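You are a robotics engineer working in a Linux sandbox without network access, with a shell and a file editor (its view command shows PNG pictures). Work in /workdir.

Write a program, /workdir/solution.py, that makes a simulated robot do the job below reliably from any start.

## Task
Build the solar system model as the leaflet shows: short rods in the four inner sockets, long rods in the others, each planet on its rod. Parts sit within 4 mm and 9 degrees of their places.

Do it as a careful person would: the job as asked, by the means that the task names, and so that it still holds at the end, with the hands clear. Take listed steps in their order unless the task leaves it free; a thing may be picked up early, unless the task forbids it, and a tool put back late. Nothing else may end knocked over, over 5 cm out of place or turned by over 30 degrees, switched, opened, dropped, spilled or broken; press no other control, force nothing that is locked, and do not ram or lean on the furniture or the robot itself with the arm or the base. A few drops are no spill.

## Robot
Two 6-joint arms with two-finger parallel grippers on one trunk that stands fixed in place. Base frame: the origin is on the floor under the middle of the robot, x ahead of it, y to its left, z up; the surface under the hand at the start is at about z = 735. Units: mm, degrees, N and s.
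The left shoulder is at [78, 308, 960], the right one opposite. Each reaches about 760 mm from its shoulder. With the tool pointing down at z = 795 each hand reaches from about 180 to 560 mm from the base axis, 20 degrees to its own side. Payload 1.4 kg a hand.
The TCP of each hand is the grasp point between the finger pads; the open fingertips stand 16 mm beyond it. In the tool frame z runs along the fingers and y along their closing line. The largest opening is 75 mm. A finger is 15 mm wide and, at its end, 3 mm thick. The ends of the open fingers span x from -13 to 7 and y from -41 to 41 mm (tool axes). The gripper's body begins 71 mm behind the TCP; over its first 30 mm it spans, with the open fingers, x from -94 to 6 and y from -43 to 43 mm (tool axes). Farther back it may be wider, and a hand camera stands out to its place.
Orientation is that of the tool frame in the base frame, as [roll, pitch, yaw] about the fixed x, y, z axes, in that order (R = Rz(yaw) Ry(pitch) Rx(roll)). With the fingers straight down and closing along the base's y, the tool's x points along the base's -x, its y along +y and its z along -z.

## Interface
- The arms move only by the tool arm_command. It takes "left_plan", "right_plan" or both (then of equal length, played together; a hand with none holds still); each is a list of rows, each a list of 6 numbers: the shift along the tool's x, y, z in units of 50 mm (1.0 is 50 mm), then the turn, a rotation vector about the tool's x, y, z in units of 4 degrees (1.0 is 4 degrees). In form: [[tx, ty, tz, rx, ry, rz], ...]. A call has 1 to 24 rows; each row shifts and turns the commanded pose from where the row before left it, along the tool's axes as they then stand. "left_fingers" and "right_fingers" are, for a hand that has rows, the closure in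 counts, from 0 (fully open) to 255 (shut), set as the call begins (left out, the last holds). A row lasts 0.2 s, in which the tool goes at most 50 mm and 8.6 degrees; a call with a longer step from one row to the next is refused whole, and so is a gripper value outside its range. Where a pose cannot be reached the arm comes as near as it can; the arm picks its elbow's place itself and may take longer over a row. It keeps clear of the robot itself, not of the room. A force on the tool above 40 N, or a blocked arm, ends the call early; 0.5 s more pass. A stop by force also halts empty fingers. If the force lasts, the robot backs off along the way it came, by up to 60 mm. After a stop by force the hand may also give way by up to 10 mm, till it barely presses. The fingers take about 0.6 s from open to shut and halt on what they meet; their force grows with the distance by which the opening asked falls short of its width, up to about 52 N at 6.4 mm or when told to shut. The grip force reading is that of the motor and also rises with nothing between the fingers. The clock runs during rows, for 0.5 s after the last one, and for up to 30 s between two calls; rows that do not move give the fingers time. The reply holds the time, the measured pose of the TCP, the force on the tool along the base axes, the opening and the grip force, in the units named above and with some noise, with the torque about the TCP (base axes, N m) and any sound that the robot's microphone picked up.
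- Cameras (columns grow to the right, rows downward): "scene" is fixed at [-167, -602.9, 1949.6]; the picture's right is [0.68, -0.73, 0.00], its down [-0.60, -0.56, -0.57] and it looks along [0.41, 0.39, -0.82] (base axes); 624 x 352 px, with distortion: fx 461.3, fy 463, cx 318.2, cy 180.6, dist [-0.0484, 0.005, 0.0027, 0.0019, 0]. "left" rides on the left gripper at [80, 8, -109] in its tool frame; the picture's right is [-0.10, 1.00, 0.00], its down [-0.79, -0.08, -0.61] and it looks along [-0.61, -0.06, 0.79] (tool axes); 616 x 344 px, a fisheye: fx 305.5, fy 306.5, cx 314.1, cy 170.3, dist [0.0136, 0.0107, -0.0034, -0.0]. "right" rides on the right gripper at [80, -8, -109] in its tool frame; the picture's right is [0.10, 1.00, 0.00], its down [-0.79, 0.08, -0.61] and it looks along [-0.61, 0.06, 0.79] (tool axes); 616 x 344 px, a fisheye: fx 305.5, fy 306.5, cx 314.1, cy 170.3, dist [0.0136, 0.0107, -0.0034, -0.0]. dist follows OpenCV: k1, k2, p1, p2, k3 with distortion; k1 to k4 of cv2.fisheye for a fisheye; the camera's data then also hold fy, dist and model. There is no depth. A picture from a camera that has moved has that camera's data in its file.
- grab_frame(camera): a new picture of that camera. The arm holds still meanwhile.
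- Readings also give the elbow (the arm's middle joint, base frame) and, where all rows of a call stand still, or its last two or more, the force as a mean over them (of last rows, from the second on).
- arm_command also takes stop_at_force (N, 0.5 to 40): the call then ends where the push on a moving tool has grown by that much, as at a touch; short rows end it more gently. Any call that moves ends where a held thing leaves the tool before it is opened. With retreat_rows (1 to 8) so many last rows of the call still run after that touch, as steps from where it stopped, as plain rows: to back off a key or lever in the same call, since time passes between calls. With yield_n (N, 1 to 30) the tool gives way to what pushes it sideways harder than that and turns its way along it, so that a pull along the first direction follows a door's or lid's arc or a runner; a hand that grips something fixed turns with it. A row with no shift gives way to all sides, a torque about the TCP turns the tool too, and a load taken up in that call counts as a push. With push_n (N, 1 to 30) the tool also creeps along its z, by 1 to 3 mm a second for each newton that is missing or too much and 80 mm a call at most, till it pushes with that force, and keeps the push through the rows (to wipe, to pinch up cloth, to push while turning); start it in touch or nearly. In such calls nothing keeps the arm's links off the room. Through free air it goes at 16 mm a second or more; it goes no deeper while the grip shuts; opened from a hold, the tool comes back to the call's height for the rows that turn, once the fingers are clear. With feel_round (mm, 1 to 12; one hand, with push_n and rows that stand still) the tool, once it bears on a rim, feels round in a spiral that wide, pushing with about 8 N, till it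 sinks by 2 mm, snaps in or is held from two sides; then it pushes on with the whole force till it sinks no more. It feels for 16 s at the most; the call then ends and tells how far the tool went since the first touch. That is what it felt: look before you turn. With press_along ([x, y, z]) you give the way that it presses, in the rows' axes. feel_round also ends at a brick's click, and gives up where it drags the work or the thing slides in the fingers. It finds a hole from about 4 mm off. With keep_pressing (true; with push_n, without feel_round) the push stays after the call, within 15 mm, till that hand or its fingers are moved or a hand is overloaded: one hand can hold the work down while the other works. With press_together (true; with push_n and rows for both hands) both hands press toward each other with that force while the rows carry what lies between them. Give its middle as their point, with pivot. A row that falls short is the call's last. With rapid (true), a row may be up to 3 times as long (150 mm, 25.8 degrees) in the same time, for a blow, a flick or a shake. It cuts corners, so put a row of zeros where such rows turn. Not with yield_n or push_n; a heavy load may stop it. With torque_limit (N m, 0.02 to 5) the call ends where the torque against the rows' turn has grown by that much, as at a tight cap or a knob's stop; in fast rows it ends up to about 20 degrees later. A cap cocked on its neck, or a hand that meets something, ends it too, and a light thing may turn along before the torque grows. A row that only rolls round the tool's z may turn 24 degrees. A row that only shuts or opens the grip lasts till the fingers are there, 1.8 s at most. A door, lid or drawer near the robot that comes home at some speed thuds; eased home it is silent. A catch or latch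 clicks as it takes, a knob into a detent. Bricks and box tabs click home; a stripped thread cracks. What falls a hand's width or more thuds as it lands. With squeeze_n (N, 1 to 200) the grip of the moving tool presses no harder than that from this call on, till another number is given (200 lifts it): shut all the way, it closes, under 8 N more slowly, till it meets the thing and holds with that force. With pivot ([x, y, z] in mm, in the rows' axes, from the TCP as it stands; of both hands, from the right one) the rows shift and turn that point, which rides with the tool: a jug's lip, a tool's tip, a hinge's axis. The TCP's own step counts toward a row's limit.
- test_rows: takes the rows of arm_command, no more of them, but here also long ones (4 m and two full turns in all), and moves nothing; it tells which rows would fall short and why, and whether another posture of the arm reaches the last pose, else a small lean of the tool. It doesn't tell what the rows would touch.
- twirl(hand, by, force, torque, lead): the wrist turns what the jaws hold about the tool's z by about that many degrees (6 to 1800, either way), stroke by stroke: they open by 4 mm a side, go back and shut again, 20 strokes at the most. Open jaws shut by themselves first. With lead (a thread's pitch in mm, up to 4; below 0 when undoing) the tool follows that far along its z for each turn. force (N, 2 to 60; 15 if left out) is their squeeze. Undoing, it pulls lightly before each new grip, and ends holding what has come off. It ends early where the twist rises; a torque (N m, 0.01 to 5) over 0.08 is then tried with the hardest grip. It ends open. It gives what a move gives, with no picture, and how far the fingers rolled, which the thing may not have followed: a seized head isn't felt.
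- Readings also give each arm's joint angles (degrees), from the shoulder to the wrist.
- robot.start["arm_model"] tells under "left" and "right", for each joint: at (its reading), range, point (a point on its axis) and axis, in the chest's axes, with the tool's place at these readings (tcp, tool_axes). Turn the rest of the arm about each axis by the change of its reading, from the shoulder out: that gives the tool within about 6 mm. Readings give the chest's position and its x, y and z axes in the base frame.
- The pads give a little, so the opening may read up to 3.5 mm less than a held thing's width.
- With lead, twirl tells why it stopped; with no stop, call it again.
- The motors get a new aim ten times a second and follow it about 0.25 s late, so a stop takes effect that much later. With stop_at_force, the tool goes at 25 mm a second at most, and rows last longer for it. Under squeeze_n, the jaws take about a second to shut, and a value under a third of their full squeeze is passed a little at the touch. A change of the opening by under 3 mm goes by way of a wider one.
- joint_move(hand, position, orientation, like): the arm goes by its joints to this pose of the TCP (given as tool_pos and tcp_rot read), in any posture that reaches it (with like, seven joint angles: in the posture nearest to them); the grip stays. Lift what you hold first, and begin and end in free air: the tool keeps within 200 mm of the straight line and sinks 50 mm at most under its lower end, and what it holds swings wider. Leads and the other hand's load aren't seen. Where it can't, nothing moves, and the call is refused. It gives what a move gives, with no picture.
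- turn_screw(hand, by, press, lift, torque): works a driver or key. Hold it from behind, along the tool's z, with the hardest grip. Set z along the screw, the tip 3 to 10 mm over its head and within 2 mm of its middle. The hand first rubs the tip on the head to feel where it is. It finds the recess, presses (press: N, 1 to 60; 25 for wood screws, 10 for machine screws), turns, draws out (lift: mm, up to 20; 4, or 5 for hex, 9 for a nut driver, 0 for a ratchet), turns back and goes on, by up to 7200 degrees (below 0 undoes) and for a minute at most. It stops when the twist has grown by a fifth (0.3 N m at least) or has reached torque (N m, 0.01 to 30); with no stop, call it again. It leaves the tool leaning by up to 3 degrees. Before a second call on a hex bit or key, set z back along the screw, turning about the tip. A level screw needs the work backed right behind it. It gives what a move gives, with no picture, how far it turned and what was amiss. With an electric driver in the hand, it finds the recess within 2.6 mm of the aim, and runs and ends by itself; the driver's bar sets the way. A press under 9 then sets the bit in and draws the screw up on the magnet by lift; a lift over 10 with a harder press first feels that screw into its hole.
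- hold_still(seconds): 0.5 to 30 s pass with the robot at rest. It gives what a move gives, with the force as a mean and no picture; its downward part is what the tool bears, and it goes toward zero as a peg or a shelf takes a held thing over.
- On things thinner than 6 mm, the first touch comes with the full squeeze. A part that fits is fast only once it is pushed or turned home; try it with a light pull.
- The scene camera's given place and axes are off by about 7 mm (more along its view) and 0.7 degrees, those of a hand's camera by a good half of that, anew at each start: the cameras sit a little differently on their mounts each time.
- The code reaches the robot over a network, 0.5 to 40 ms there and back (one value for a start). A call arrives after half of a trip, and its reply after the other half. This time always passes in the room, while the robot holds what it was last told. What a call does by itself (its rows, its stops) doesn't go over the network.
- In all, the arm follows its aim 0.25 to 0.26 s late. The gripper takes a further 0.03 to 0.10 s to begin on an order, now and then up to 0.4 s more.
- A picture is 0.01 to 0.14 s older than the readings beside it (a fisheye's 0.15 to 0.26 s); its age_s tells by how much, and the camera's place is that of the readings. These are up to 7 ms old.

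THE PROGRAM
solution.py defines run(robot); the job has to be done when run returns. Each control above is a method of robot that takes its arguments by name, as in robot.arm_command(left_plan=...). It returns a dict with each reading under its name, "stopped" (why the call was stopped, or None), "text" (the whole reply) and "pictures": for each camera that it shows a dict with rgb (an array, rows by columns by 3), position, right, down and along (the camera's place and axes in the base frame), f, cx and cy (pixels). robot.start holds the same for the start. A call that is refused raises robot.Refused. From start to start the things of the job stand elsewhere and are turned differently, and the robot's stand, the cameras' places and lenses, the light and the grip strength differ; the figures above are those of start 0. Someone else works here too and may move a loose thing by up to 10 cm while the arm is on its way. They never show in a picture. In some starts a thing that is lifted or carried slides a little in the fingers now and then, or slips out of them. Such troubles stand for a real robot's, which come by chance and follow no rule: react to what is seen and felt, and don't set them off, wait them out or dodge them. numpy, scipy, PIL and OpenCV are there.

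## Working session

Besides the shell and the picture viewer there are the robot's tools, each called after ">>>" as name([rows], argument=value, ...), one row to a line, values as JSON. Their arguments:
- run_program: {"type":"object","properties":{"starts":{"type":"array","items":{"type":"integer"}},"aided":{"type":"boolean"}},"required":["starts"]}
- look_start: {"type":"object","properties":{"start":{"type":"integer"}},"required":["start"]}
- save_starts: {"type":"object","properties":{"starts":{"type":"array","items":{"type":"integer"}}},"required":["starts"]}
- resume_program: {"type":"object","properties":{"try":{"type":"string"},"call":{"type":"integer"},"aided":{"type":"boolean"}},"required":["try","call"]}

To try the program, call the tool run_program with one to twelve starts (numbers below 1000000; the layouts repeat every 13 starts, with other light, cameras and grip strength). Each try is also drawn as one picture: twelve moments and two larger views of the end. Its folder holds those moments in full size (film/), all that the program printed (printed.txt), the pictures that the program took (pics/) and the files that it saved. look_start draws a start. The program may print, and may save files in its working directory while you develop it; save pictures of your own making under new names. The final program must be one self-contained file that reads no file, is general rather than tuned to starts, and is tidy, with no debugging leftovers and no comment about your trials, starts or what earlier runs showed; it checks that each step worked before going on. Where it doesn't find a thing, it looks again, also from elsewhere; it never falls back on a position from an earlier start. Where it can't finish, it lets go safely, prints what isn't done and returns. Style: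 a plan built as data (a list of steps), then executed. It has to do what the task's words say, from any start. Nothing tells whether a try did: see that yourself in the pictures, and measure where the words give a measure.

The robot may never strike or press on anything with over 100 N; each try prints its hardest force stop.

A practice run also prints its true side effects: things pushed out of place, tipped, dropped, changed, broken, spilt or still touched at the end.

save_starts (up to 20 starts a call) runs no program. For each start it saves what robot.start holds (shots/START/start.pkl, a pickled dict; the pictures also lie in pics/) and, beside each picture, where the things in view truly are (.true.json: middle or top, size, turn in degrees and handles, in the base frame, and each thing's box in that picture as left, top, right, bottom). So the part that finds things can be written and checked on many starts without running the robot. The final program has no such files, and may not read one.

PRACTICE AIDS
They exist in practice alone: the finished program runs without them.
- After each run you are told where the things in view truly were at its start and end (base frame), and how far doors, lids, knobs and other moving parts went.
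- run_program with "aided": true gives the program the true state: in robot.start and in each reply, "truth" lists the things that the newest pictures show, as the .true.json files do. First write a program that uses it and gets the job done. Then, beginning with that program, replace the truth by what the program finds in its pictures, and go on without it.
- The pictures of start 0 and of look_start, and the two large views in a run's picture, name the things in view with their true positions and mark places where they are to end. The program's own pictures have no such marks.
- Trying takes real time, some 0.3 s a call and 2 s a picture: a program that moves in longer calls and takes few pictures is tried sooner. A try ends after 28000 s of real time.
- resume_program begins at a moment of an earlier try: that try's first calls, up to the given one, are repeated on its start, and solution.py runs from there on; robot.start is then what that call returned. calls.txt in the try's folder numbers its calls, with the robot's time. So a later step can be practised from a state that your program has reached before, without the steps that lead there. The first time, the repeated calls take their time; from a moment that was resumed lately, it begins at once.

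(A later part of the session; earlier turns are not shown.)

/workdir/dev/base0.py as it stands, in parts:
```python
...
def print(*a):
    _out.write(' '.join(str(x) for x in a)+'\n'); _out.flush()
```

```bash
cd /workdir/dev; md5sum ../solution.py ../runs/029_start1300/solution.py; cat > fin.py <<'E'
import glob,sys,os,cv2,numpy as np
ims=[]
for d in sorted(glob.glob(f'/workdir/runs/{sys.argv[1]}_start*')):
    fs=sorted(glob.glob(d+'/pics/*.png'),key=lambda x:int(os.path.basename(x).split('_')[0]))[-2:]
    for f in fs:
        im=cv2.imread(f); im=np.clip(im*(125/np.percentile(im,70)),0,255).astype('uint8')[:300,118:498]
        im=np.ascontiguousarray(im); cv2.putText(im,d.split('start')[1]+' '+os.path.basename(f)[:-4],(4,14),0,.5,(0,255,255)); ims.append(im)
for k in range(0,len(ims),12):
    part=ims[k:k+12]; part+=[ims[0]*0]*(-len(part)%4)
    cv2.imwrite(f'/workdir/v/fin{k//12}.png',np.vstack([np.hstack(part[i:i+4]) for i in range(0,len(part),4)]))
E
python3 fin.py 029
```

```text
fbd5bba8781951979a069d9b88d096b2  ../solution.py
fbd5bba8781951979a069d9b88d096b2  ../runs/029_start1300/solution.py
```

View /workdir/v/fin0.png

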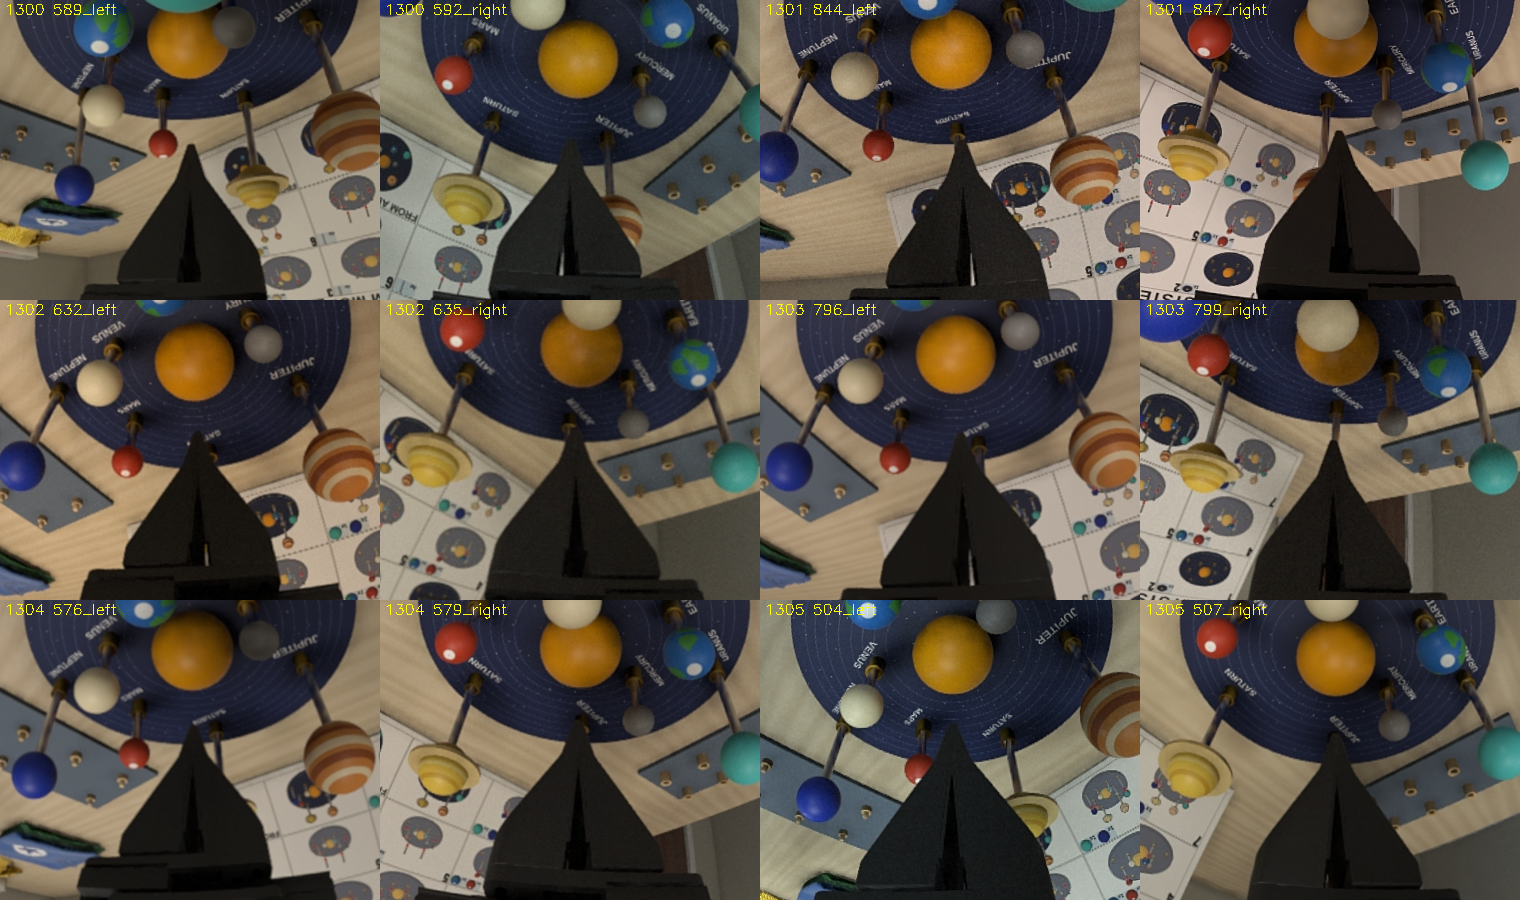

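View /workdir/v/fin1.png

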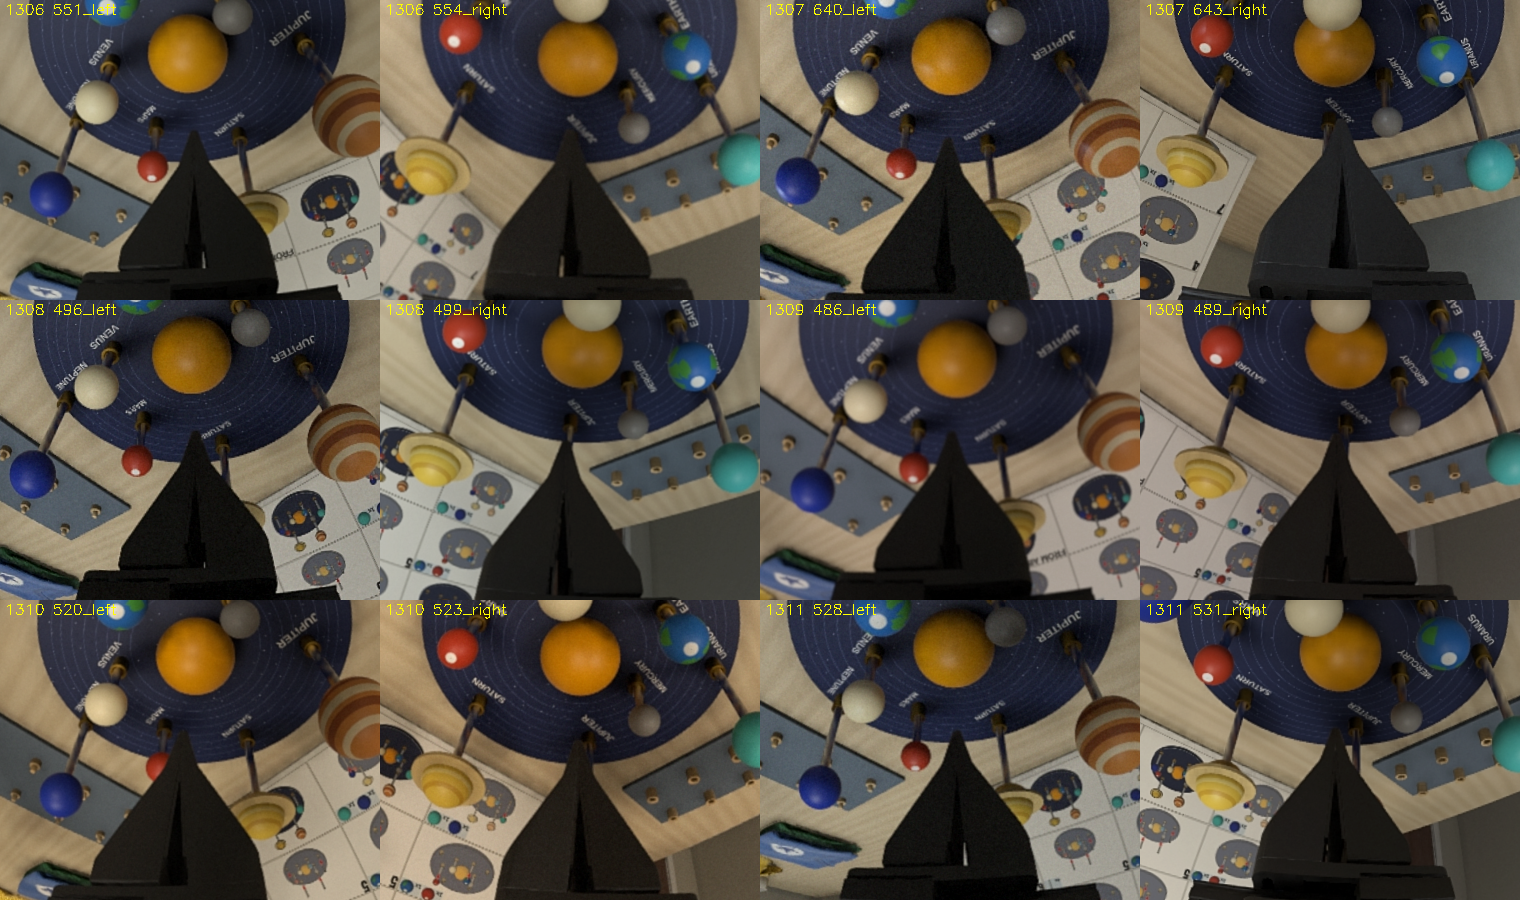

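```bash
cd /workdir; md5sum solution.py; ls runs | grep '^029'; for s in 1301 1302; do echo == $s; cat runs/029_start$s/printed.txt; ls runs/029_start$s; done; grep -il -E "heard|thud|left the tool|slip" runs/029_start*/calls.txt; head -20 runs/029_start1301/calls.txt
```

```text
fbd5bba8781951979a069d9b88d096b2  solution.py
029_start1300
029_start1301
029_start1302
029_start1303
029_start1304
029_start1305
029_start1306
029_start1307
029_start1308
029_start1309
029_start1310
029_start1311
== 1301
Uranus on its rod: the Uranus is not where it was
The model is built.
calls.txt
film
film.png
pics
printed.txt
solution.py
== 1302
Saturn on its rod: the fingers did not close on the Saturn
The model is built.
calls.txt
film
film.png
pics
printed.txt
solution.py
1 2.0 s arm_command
2 6.6 s arm_command
3 6.6 s grab_frame
4 10.6 s arm_command
5 10.6 s grab_frame
6 13.2 s arm_command
7 13.2 s grab_frame
8 15.5 s arm_command
9 15.6 s grab_frame
10 19.3 s arm_command
11 23.1 s arm_command
12 23.1 s grab_frame
13 25.7 s arm_command
14 25.7 s grab_frame
15 28.1 s arm_command
16 28.1 s grab_frame
17 31.2 s arm_command
18 31.2 s grab_frame
19 54.4 s arm_command
20 54.4 s grab_frame
```

```bash
cd /workdir; for d in runs/029_start*; do echo "== $d"; cat $d/printed.txt; done; ls dev; ls src
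```

```text
== runs/029_start1300
The model is built.
== runs/029_start1301
Uranus on its rod: the Uranus is not where it was
The model is built.
== runs/029_start1302
Saturn on its rod: the fingers did not close on the Saturn
The model is built.
== runs/029_start1303
The model is built.
== runs/029_start1304
The model is built.
== runs/029_start1305
The model is built.
== runs/029_start1306
The model is built.
== runs/029_start1307
The model is built.
== runs/029_start1308
The model is built.
== runs/029_start1309
The model is built.
== runs/029_start1310
The model is built.
== runs/029_start1311
The model is built.
base0.py
build.sh
c1.py
common.py
d1.py
d2.py
d3.py
ex.sh
f1.py
f2.py
fin.py
fine.pkl
g1.py
g2.py
h1.py
h2.py
h3.py
hook.py
j1.py
j2.py
j3.py
k1.py
keep.pkl
lay.py
layouts.pkl
lg.py
lg2.py
lg3.py
lib.py
lint.py
m1.py
m2.py
m3.py
m4.py
m5.py
m6.py
mounts.pkl
o1.py
o2.py
o3.pkl
o3.py
off.py
ov.py
p10.py
p11.py
p12.py
p13.py
p14.py
p2.py
p3.py
p4.py
p5.py
p6.py
p7.py
p8.py
p9.py
poses.pkl
posts.pkl
q1.py
q10.py
q11.py
q12.py
q13.py
q2.py
q3.py
q4.py
q5.py
q6.py
q7.py
q8.py
q9.py
r1.py
r2.py
r3.py
rs.py
rs2.py
rs3.py
rs4.py
s1.py
s2.py
s3.py
s4.py
sh1.py
sh2.py
spy.py
st.py
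st1.py
st2.py
sub.py
surveys.pkl
t1.py
t2.py
t3.py
t4.py
t5.py
t6.py
t7.py
t8.py
truths.pkl
u1.py
u10.py
u2.pkl
u2.py
u3.py
u4.py
u5.py
u6.pkl
u6.py
u7.py
u8.py
u9.py
v1.py
v2.py
v3.py
v4.py
v5.py
w1.py
w2.py
w3.py
w4.py
w5.py
w6.py
x1.py
x2.py
x3.py
x4.py
x5.py
x6.py
x7.py
a_geometry.py
b_edges.py
c_kinematics.py
d_estimate.py
e_hand_shape.py
f_things.py
g_world.py
h_hand.py
i_parts.py
j_finding.py
l_planning.py
m_job.py
z_main.py
```

```bash
cd /workdir; grep -n "is not where it was\|did not close on" solution.py; cat runs/029_start1302/calls.txt | awk '{print $4}' | sort | uniq -c; wc -l runs/029_start130[12]/calls.txt; ls runs/029_start1302/pics | wc -l; ls runs/029_start1302/pics | head -12; cat dev/fin.py
```

```text
1960:            raise Trouble("something is not where it was")
2104:                raise Trouble(f"the {part.name} is not where it was")
2119:            raise Trouble(f"the fingers did not close on the {part.name}")
    385 arm_command
    197 grab_frame
  788 runs/029_start1301/calls.txt
  582 runs/029_start1302/calls.txt
 1370 total
400
000_left.json
000_left.png
000_right.json
000_right.png
000_scene.json
000_scene.png
004_right.json
004_right.png
006_right.json
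006_right.png
009_right.json
009_right.png
import glob,sys,os,cv2,numpy as np
ims=[]
for d in sorted(glob.glob(f'/workdir/runs/{sys.argv[1]}_start*')):
    fs=sorted(glob.glob(d+'/pics/*.png'),key=lambda x:int(os.path.basename(x).split('_')[0]))[-2:]
    for f in fs:
        im=cv2.imread(f); im=np.clip(im*(125/np.percentile(im,70)),0,255).astype('uint8')[:300,118:498]
        im=np.ascontiguousarray(im); cv2.putText(im,d.split('start')[1]+' '+os.path.basename(f)[:-4],(4,14),0,.5,(0,255,255)); ims.append(im)
for k in range(0,len(ims),12):
    part=ims[k:k+12]; part+=[ims[0]*0]*(-len(part)%4)
    cv2.imwrite(f'/workdir/v/fin{k//12}.png',np.vstack([np.hstack(part[i:i+4]) for i in range(0,len(part),4)]))
```

```bash
cd /workdir; cat src/m_job.py | head -520
```

```text
# ---------------------------------------------------------------- the job

VANTAGES = [("right", (330, -350, 960), 80, 0, OPEN), ("right", (400, -330, 970), 0, 10, 0),
            ("right", (420, -170, 1000), 15, 25, 0), ("right", (330, -70, 980), 25, 5, 0),
            ("left", (350, 90, 980), -20, 5, OPEN), ("left", (340, 260, 990), 0, 5, 0),
            ("left", (420, 130, 1010), -10, 25, 0), ("left", (280, 220, 965), -60, 15, 0)]
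SWEEPS = [(0, 0, 0), (-60, -50, 10), (10, 50, -20)]
SEARCH_ORDER = ("Uranus", "Neptune", "Saturn", "Mars", "Jupiter", "Earth", "Mercury", "Venus")
NEAR = [(0, 0), (0, 0), (-1.3, 0)]
WIDE = [(0, 0), (1.3, 0), (-2.6, 0), (2.6, 0), (0, 1.2), (0, -1.2), (-3.9, 0), (3.9, 0)]


class Job:
    def __init__(self, robot):
        chest = np.array([0.0, 0.0, 960.0])
        self.estimate = Estimate({name: Chain(robot.start["arm_model"][name], chest) for name in HANDS})
        self.world = World(self.estimate)
        self.hands = self.world.hands = {name: Hand(robot, name, self.estimate) for name in HANDS}
        self.rods, self.planets = kit()
        self.world.parts = self.rods + list(self.planets.values())
        self.strayed, self.first_views = set(), []

    # ---- getting about

    def other(self, hand):
        return next(other for other in self.hands.values() if other is not hand)

    def travel(self, hand, pose, fingers=None, alone=True):
        """Takes a hand to a pose through free air; the other one makes room first, unless both are needed."""
        if alone and self.other(hand).busy:
            self.park(self.other(hand))
        hand.busy, fingers = True, None if hand.load else fingers
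        balls = np.vstack([swept_balls(max(hand.width, fingers or 0))] + ([hand.load.balls()] if hand.load else []))
        for pace in (1.0, 0.5, 0.5):
            route = plan_route(hand, Room(self.world, hand=self.other(hand)), hand.joints_for(pose), balls)
            hand.glide(route, pace, fingers=fingers)
            if norm(gap(hand.pose, pose)[:3]) < 10:
                break
        if not hand.reached(pose, 10):
            raise Trouble("the arm does not get there")

    def park(self, hand):
        self.travel(hand, frame(aimed(0, 5), [290, 470 * hand.side, 1020]), alone=False)
        hand.busy = False

    # ---- looking

    def look(self, hand, strict=False):
        """Takes a picture and corrects the estimate by it. When strict, all fixtures must be in their places."""
        for again in (False, True):
            if again:
                hand.settle()
            view = hand.look()
            fits = {fixture: self.world.track(view, fixture) for fixture in (BASE, RACK, TRAY)
                    if self.estimate.knows(fixture.name) and fixture not in self.strayed}
            astray = [fixture for fixture, fit in fits.items() if fit.seen > 90 and fit.share < 0.35]
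            if not astray:
                break
        self.strayed.update(astray)
        if strict and self.strayed:
            raise Trouble("something is not where it was")
        return self.world.place(view)

    def examine(self, point):
        """Takes a close look at a point from above."""
        options = {hand: plan_look(self.world, hand, point) for hand in self.hands.values()}
        hand = min(options, key=lambda hand: options[hand][0] + 0.7 * (not hand.busy) + 3 * bool(hand.load))
        if not np.isfinite(options[hand][0]):
            raise Unreachable("there is no way to look at it")
        self.travel(hand, options[hand][1], 0)
        return self.look(hand, strict=True)

    def sweep(self, shift=(0, 0, 0)):
        """Takes pictures of the whole table."""
        views = []
        for name, position, yaw, pitch, fingers in VANTAGES:
            with contextlib.suppress(Unreachable):
                self.travel(self.hands[name], frame(aimed(yaw, pitch), np.add(position, shift)), fingers)
                views.append(self.look(self.hands[name]))
        return views

    def locate(self, fixture, views):
        """Finds a fixture anew, in these pictures or else in further ones."""
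        for shift in [None] + SWEEPS[1:]:
            views = views if shift is None else self.sweep(shift)
            if self.world.locate(fixture, views):
                self.strayed.discard(fixture)
                return
            self.strayed.add(fixture)
        raise Trouble(f"the {fixture.name} is not to be found")

    def survey(self):
        """Calibrates the cameras and finds everything on the table."""
        views = self.sweep()
        for hand in self.hands.values():
            hand.calibrate([view for view in views if view.hand == hand.name])
        for fixture in (BASE, TRAY, RACK, LEAFLET):
            self.locate(fixture, views)
        views = self.first_views = [self.world.place(view) for view in views]
        low, high = sorted((HOLDERS[:4], HOLDERS[4:]),
                           key=lambda end: sum(tallness(self.world, views, seat) for seat in end))
        for rod, holder in zip(self.rods, low + high):
            rod.settle(self.world, holder)
        for name in SEARCH_ORDER:
            for pose in search_planet(self.world, views, self.planets[name])[:1]:
                self.lay(self.planets[name], pose)

    # ---- keeping track of the loose parts

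    def lay(self, part, pose):
        """Enters a part as being about here: in a seat, or else on the tray, the rack, the base or the table."""
        middle, axis = pose[:3, 3].copy(), pose[:3, 2]
        floor = np.nan_to_num(floor_under(self.world, middle[None])[0], nan=TABLE)
        if isinstance(part, Planet):
            axis, seats, near = axis if angle(axis, UP) > part.steady else UP, PEGS, 12
            middle[2] = floor + part.height(angle(axis, UP))
        elif abs(axis[2]) > 0.8:
            axis, seats, near = UP, HOLDERS + list(ROD_SEATS.values()), 7
            middle[2] = floor + part.drop
        else:
            seats, flat = [], middle[2] < floor + part.radius + 2 and abs(axis[2]) < 0.1
            if flat:
                axis, middle[2] = axis * [1, 1, 0], floor + part.radius
        for seat in seats:
            if norm((seat.middle(self.world, part) - middle)[:2]) < near and self.occupant(seat) in (None, part):
                return part.settle(self.world, seat)
        on_tray = isinstance(part, Planet) and floor_under(self.world, middle[None], [TRAY])[0] > TABLE
        part.put(self.world, TRAY.name if on_tray else "table", middle, axis)

    def confirm(self, part):
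        """Takes a close look at a part's place. Returns the picture; a part that doesn't show there is lost."""
        view = self.examine(part.where(self.world)[0])
        for mm in (6, 3):
            pose, match = check_part(self.world, view, part, mm)
            if match is None or match < part.SURE or patchy(view, part, pose[:3, 3]):
                part.lose()
                break
            self.lay(part, pose)
        return view

    def search(self, part, views):
        if isinstance(part, Planet):
            return search_planet(self.world, views, part)
        return search_rod(self.world, views, self.first_views, part)

    def find(self, part, views=()):
        """Looks for a part, in these pictures first and then from all round."""
        for shift in [None] + SWEEPS:
            views = views if shift is None else self.sweep(shift)
            for pose in self.search(part, views)[:3] if views else ():
                self.lay(part, pose)
                with contextlib.suppress(Unreachable):
                    self.confirm(part)
                    if part.bearer:
                        return
                part.lose()
        raise Trouble(f"the {part.name} is not to be found")

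    def make_sure_of(self, planet):
        """Checks where a planet and its loose neighbours lie now."""
        if not planet.bearer:
            return self.find(planet)
        point, axis = planet.where(self.world)
        view, gone = self.confirm(planet), []
        for other in self.planets.values():
            if other is not planet and self.loose(other) and norm(other.where(self.world)[0] - point) < 190:
                pose, match = check_part(self.world, view, other, 4)
                if match is not None and match < 0.3:
                    other.lose()
                    gone.append(other)
                elif match is not None and match > 0.6:
                    self.lay(other, pose)
        if not planet.bearer:
            self.find(planet, [view])
        middle = planet.where(self.world)[0]
        if angle(axis, UP) > planet.steady and not planet.ring and 0.5 * planet.radius < norm(middle - point) < 45:
            rolled = rot(np.cross(UP, middle - point) / planet.radius)
            self.lay(planet, frame(basis(rolled @ axis), middle))
        for other in gone:
            with contextlib.suppress(Trouble):
                self.find(other, [view])

    @staticmethod
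    def loose(planet):
        return planet.bearer in ("table", TRAY.name)

    # ---- taking a part and knowing how it is held

    def check_load(self, hand):
        if hand.load and hand.width < 3:
            hand.load.lose()
            hand.load = None
            raise Trouble("the part has left the fingers")

    def pick(self, grasp):
        hand, part = grasp.hand, grasp.part
        if hand is None or hand.load:
            raise Unreachable("there is no way to take it")
        self.travel(hand, shifted(grasp.pose(self.world), -STANDOFF * grasp.R[:, 2]), grasp.opening)
        view = self.look(hand, strict=True)
        if isinstance(part, Planet) or not part.seat:
            pose, match = check_part(self.world, view, part, 5 if isinstance(part, Planet) else 1.5)
            if match is not None and match < part.SURE - 0.1:
                part.lose()
                raise Trouble(f"the {part.name} is not where it was")
            if not part.seat or norm(gap(pose, part.pose(self.world))[:3]) > 3.5:
                part.put(self.world, part.bearer, pose[:3, 3], pose[:3, 2])
        doubt = 0.8 if part.seat else 2.5, 0.9
        hand.close_in(grasp.pose(self.world))
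        if not hand.reached(grasp.pose(self.world), 7):
            hand.back_off()
            raise Trouble(f"the hand does not get to the {part.name}")
        if part.lying:
            hand.press(grasp.pose(self.world)[2, 3])
        hand.grip(0)
        if abs(hand.width + 1.3 - part.width) > 4.5:
            hand.grip(grasp.opening)
            hand.back_off()
            part.lose()
            raise Trouble(f"the fingers did not close on the {part.name}")
        self.look(hand)
        part.put(self.world, hand.name, *part.where(self.world))
        part.middle[1] = 0
        part.axis = unit(part.axis * [1, not part.level_grip, 1])
        if isinstance(part, Rod) and part.axis[2] > 0:
            part.axis = -part.axis
        hand.load, hand.first_hold, upright = part, part.middle, hand.pose[2, :3]
        hand.line(shifted(hand.pose, UP * (part.depth + 14)), 0.15)
        self.check_load(hand)
        if isinstance(part, Planet):
            pose = follow_planet(self.world, self.look(hand), part, doubt, upright)
            part.put(self.world, hand.name, pose[:3, 3], pose[:3, 2])
        return hand

    def watch(self, hand):
        """Looks at what the hand holds and at what lies beyond it, and follows a part that has slid."""
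        self.check_load(hand)
        part, view = hand.load, self.look(hand, strict=True)
        if isinstance(part, Planet):
            pose = follow_planet(self.world, view, part, (0.6, 2.0), hand.pose[2, :3])
        else:
            pose = follow_rod(self.world, view, part)
        if norm(carry(pose, -UP * part.drop) - carry(part.pose(self.world), -UP * part.drop)) > 0.9:
            part.put(self.world, hand.name, pose[:3, 3], pose[:3, 2])

    def inspect(self, hand):
        """Shows the held planet to the other hand's camera to find its hole. Returns how far it was from its guess."""
        planet, other = hand.load, self.other(hand)
        R, stage = aimed(-45 * other.side, 60), np.array([300.0, 60.0 * other.side, 1070.0])
        mount = self.estimate.mount[other.name]
        post = frame(R, stage - R @ carry(mount, 270 * unit([0, -0.28, 1])))
        sights = []
        for way in (-90, -35, 50):
            R = turns_about(turn([0, 1, 0], way) @ UP, unit(carry(post, mount[:3, 3]) - stage))
            p = stage - R @ planet.middle
            pose = cheapest(R, p, awkwardness(hand, Room(self.world), R, p, hand.width, margin=0.5), "show it")
            self.travel(hand, pose, alone=not sights)
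            if not sights:
                sights.append(sight_of(self.world, self.look(hand), planet, 1.5))
                self.travel(other, post, 0, alone=False)
            self.check_load(hand)
            sights.append(sight_of(self.world, self.look(other), planet, 4.0))
        self.park(other)
        axis = find_hole(planet, sights, hand.width)
        off = angle(axis, planet.axis)
        if off > 4:
            planet.axis = axis
        return off

    # ---- putting a part somewhere

    def release(self, hand):
        part = hand.load
        hand.grip(opening_for(part))
        part.put(self.world, "table", *part.where(self.world))
        hand.load = None
        hand.back_off()

    def set_down(self, hand, taker):
        """Sets the held planet down at a free place, as upright as the hold allows."""
        planet, pose = hand.load, plan_rest(self.world, hand, taker)
        self.travel(hand, shifted(pose, UP * 25))
        self.watch(hand)
        hand.stroke(shifted(pose, UP * 5), 0.6)
        hand.press(pose[2, 3] - 3)
        self.release(hand)
        self.lay(planet, planet.pose(self.world))

    def seat(self, hand, seat, offsets):
        """Lowers the load into a seat, aiming off by each of these offsets in turn. Returns whether it went home."""
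        part, world = hand.load, self.world
        R = plan_hold(world, hand, seat.middle(world, part))[:3, :3]
        aside = unit(R[:, 1] * [1, 1, 0])
        ahead = np.cross(aside, UP)

        def pose(offset):
            upright = swing(R @ part.axis, UP) @ R
            return frame(upright, seat.middle(world, part) + offset - upright @ part.middle)

        def miss():
            middle, axis = part.where(world)
            return middle - axis * part.drop - (seat.middle(world, part) - UP * part.drop)

        self.travel(hand, pose(UP * part.hover))
        strokes, above = 0, part.depth + 3
        for tries, (forward, sideways) in enumerate(offsets):
            self.watch(hand)
            offset = (forward - part.AIM_BACK * R[:, 2] @ ahead) * ahead + sideways * aside
            for count in range(6):
                strokes += 1
                aim = pose(offset + UP * (above + 2 * (strokes == 1)))
                hand.stroke(aim, max(1 / strokes, 0.35))
                held_up = hand.pose[2, 3] - aim[2, 3]
                if held_up > (2.5 if strokes > 1 else 5):
                    above = min(above + held_up, part.hover - 6)
                self.look(hand, strict=True)
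                if norm((miss() - offset)[:2]) < 0.6 + 0.1 * count:
                    break
            beyond = 4 + norm(part.middle - hand.first_hold)
            height = hand.press(hand.pose[2, 3] - miss()[2], part.depth - 4, beyond)
            self.check_load(hand)
            if 0.2 - beyond < height < min(3.5 + 2.5 * tries, part.depth - 6.5):
                self.release(hand)
                part.settle(world, seat)
                match = check_part(world, self.look(hand), part, 1.5)[1]
                if match is not None and match < 0.3:
                    part.lose()
                    raise Trouble(f"the {part.name} did not stay")
                return True
            hand.line(shifted(hand.pose, UP * (part.hover - height)), 0.15, trust=0)
        return False

    # ---- the steps

    def occupant(self, seat):
        return next((part for part in self.world.parts if part.seat is seat), None)

    def plant(self, hand, seat):
        if not self.seat(hand, seat, NEAR + WIDE[1:]):
            raise Trouble("the rod does not go in")

    def stow(self, hand):
        """Stands the held rod in a free holder that the hand reaches."""
        for holder in HOLDERS:
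            if hand.load and not self.occupant(holder):
                with contextlib.suppress(Unreachable):
                    self.plant(hand, holder)

    def stand_rod(self, name, kind):
        seat = ROD_SEATS[name]
        hand = next((hand for hand in self.hands.values() if hand.load and hand.load.name == kind), None)
        hand = hand or self.fetch_rod(seat, kind)
        try:
            self.plant(hand, seat)
        except Unreachable:
            self.stow(hand)
            raise

    def fetch_rod(self, seat, kind):
        """Takes a rod for a socket, a stray one first. One that is awkward to bring there changes hands in a holder."""
        spare = [rod for rod in self.rods if rod.name == kind and rod.bearer and rod.seat not in ROD_SEATS.values()]
        for rods in filter(None, [[rod] for rod in spare if not rod.seat] + [[rod for rod in spare if rod.seat]]):
            axes, later = seating_costs(self.world, rods[0], seat.middle(self.world, rods[0]))
            grasp = best_grasp(self.world, rods, axes, later)
            if grasp.cost > 1.8:
                free = [holder for holder in HOLDERS if not self.occupant(holder)]
                relay, holder = plan_relay(self.world, rods, free, axes, later)
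                if relay.cost + 1.2 < grasp.cost:
                    self.plant(self.pick(relay), holder)
                    axes, later = seating_costs(self.world, relay.part, seat.middle(self.world, relay.part))
                    grasp = best_grasp(self.world, rods, axes, later)
            if grasp.hand:
                return self.pick(grasp)
        raise Unreachable("there is no rod that can be taken")

    def mount_planet(self, name, kind):
        planet, rod = self.planets[kind], self.occupant(ROD_SEATS[name])
        if rod is None:
            raise Trouble("its rod is not there")
        seat = Seat(BASE, SOCKETS[name], rod.seat.point[2] + rod.length - planet.depth)
        axes, later = seating_costs(self.world, planet, seat.middle(self.world, planet))
        taker = min(later, key=lambda hand: later[hand].min())
        for moves in range(7):
            self.make_sure_of(planet)
            upright = angle(planet.where(self.world)[1], UP) < 12
            grasp = best_grasp(self.world, [planet], axes, later) if upright else Grasp()
            least = later[taker].min() + (1.2 if moves == 0 else 4.0)
            shift = plan_shift(self.world, planet, taker) if grasp.cost > least + 0.4 else Grasp()
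            if shift.cost + least < grasp.cost:
                hand = self.pick(shift)
                if not upright:
                    self.inspect(hand)
            else:
                hand = self.pick(grasp)
                if self.seat(hand, seat, NEAR) or self.inspect(hand) < 9 and self.seat(hand, seat, WIDE):
                    return
            self.set_down(hand, taker)
        raise Trouble("it does not go on its rod")

    def recover(self):
        """Gets clear after a trouble, and finds out what has changed."""
        for hand in self.hands.values():
            if hand.load:
                hand.grip(0)
                with contextlib.suppress(Trouble):
                    self.check_load(hand)
                    hand.line(shifted(hand.pose, UP * 25), 0.15)
        if self.strayed:
            views = self.sweep()
            for fixture in list(self.strayed):
                self.locate(fixture, views)
        for hand in self.hands.values():
            if isinstance(hand.load, Planet):
                self.set_down(hand, hand)
        for rod in self.rods:
            if not rod.bearer:
                with contextlib.suppress(Trouble):
                    self.find(rod)

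    def let_go(self):
        """Puts away whatever the hands still hold."""
        for hand, _ in itertools.product(self.hands.values(), range(2)):
            with contextlib.suppress(*FAULTS):
                if isinstance(hand.load, Rod):
                    self.stow(hand)
                elif hand.load:
                    self.set_down(hand, hand)

    def holds(self, step):
        """Whether what a step is to bring about is so, as far as is known."""
        if step.action == "stand_rod":
            return any(rod.name == step.part and rod.seat is ROD_SEATS[step.socket] for rod in self.rods)
        return self.planets[step.part].bearer == BASE.name

    def attempt(self, step):
        """Does a step, and tries again after a trouble."""
        for tries in range(5):
            try:
                if tries or self.strayed:
                    self.recover()
                if not self.holds(step):
                    getattr(self, step.action)(step.socket, step.part)
                return
            except FAULTS as trouble:
                print(f"{step}: {trouble}")
        self.let_go()

    def review(self):
        """Looks at the model from two sides, and forgets the planets that are not on their rods after all."""
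        views = []
        for hand in self.hands.values():
            cost, pose = plan_look(self.world, hand, carry(self.world.axes(BASE.name), UP * 80))
            if np.isfinite(cost):
                with contextlib.suppress(Unreachable):
                    self.travel(hand, pose, 0)
                    views.append(self.look(hand))
        for planet in self.planets.values():
            if planet.bearer == BASE.name:
                matches = [check_part(self.world, view, planet, 2.5)[1] for view in views]
                if max([match for match in matches if match is not None], default=1) < 0.3:
                    planet.lose()
```

```bash
cd /workdir; cat > dev/sheet.py <<'E'
import glob,sys,os,cv2,numpy as np
d,a,b,out=sys.argv[1],int(sys.argv[2]),int(sys.argv[3]),sys.argv[4]
step=int(sys.argv[5]) if len(sys.argv)>5 else 1
fs=[f for f in sorted(glob.glob(f'/workdir/runs/{d}/pics/*.png'),key=lambda x:int(os.path.basename(x).split('_')[0])) if a<=int(os.path.basename(f).split('_')[0])<=b][::step]
ims=[]
for f in fs:
    im=cv2.imread(f); im=np.clip(im*(125/np.percentile(im,70)),0,255).astype('uint8'); im=cv2.resize(im,(308,172),interpolation=cv2.INTER_AREA)
    cv2.putText(im,os.path.basename(f)[:-4],(4,14),0,.5,(0,255,255)); ims.append(im)
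ims+=[ims[0]*0]*(-len(ims)%6)
cv2.imwrite(out,np.vstack([np.hstack(ims[i:i+6]) for i in range(0,len(ims),6)])); print(len(fs))
E
python dev/sheet.py 029_start1302 440 560 v/s1302.png; python dev/sheet.py 029_start1301 620 788 v/s1301.png; cat src/z_main.py
```

```text
40
53


# ---------------------------------------------------------------- the plan

class Step(collections.namedtuple("Step", "action socket part")):
    def __str__(self):
        if self.action == "stand_rod":
            return f"a {self.part} in the socket of {self.socket}"
        return f"{self.part} on its rod"


INNER, OUTER = ("Mercury", "Venus", "Earth", "Mars"), ("Jupiter", "Saturn", "Uranus", "Neptune")
PLAN = [*(Step("stand_rod", name, "short rod") for name in INNER),
        *(Step("mount_planet", name, name) for name in INNER),
        *(Step("stand_rod", name, "long rod") for name in OUTER),
        *(Step("mount_planet", name, name) for name in OUTER)]


def run(robot):
    job = Job(robot)
    try:
        job.survey()
        for _ in range(2):
            for step in PLAN:
                job.attempt(step)
            job.review()
            if all(map(job.holds, PLAN)):
                break
    except FAULTS as trouble:
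        print(f"Stopped: {trouble}")
    job.let_go()
    for hand in job.hands.values():
        with contextlib.suppress(*FAULTS):
            job.park(hand)
    undone = [str(step) for step in PLAN if not job.holds(step)]
    print("Not done: " + "; ".join(undone) if undone else "The model is built.")
```

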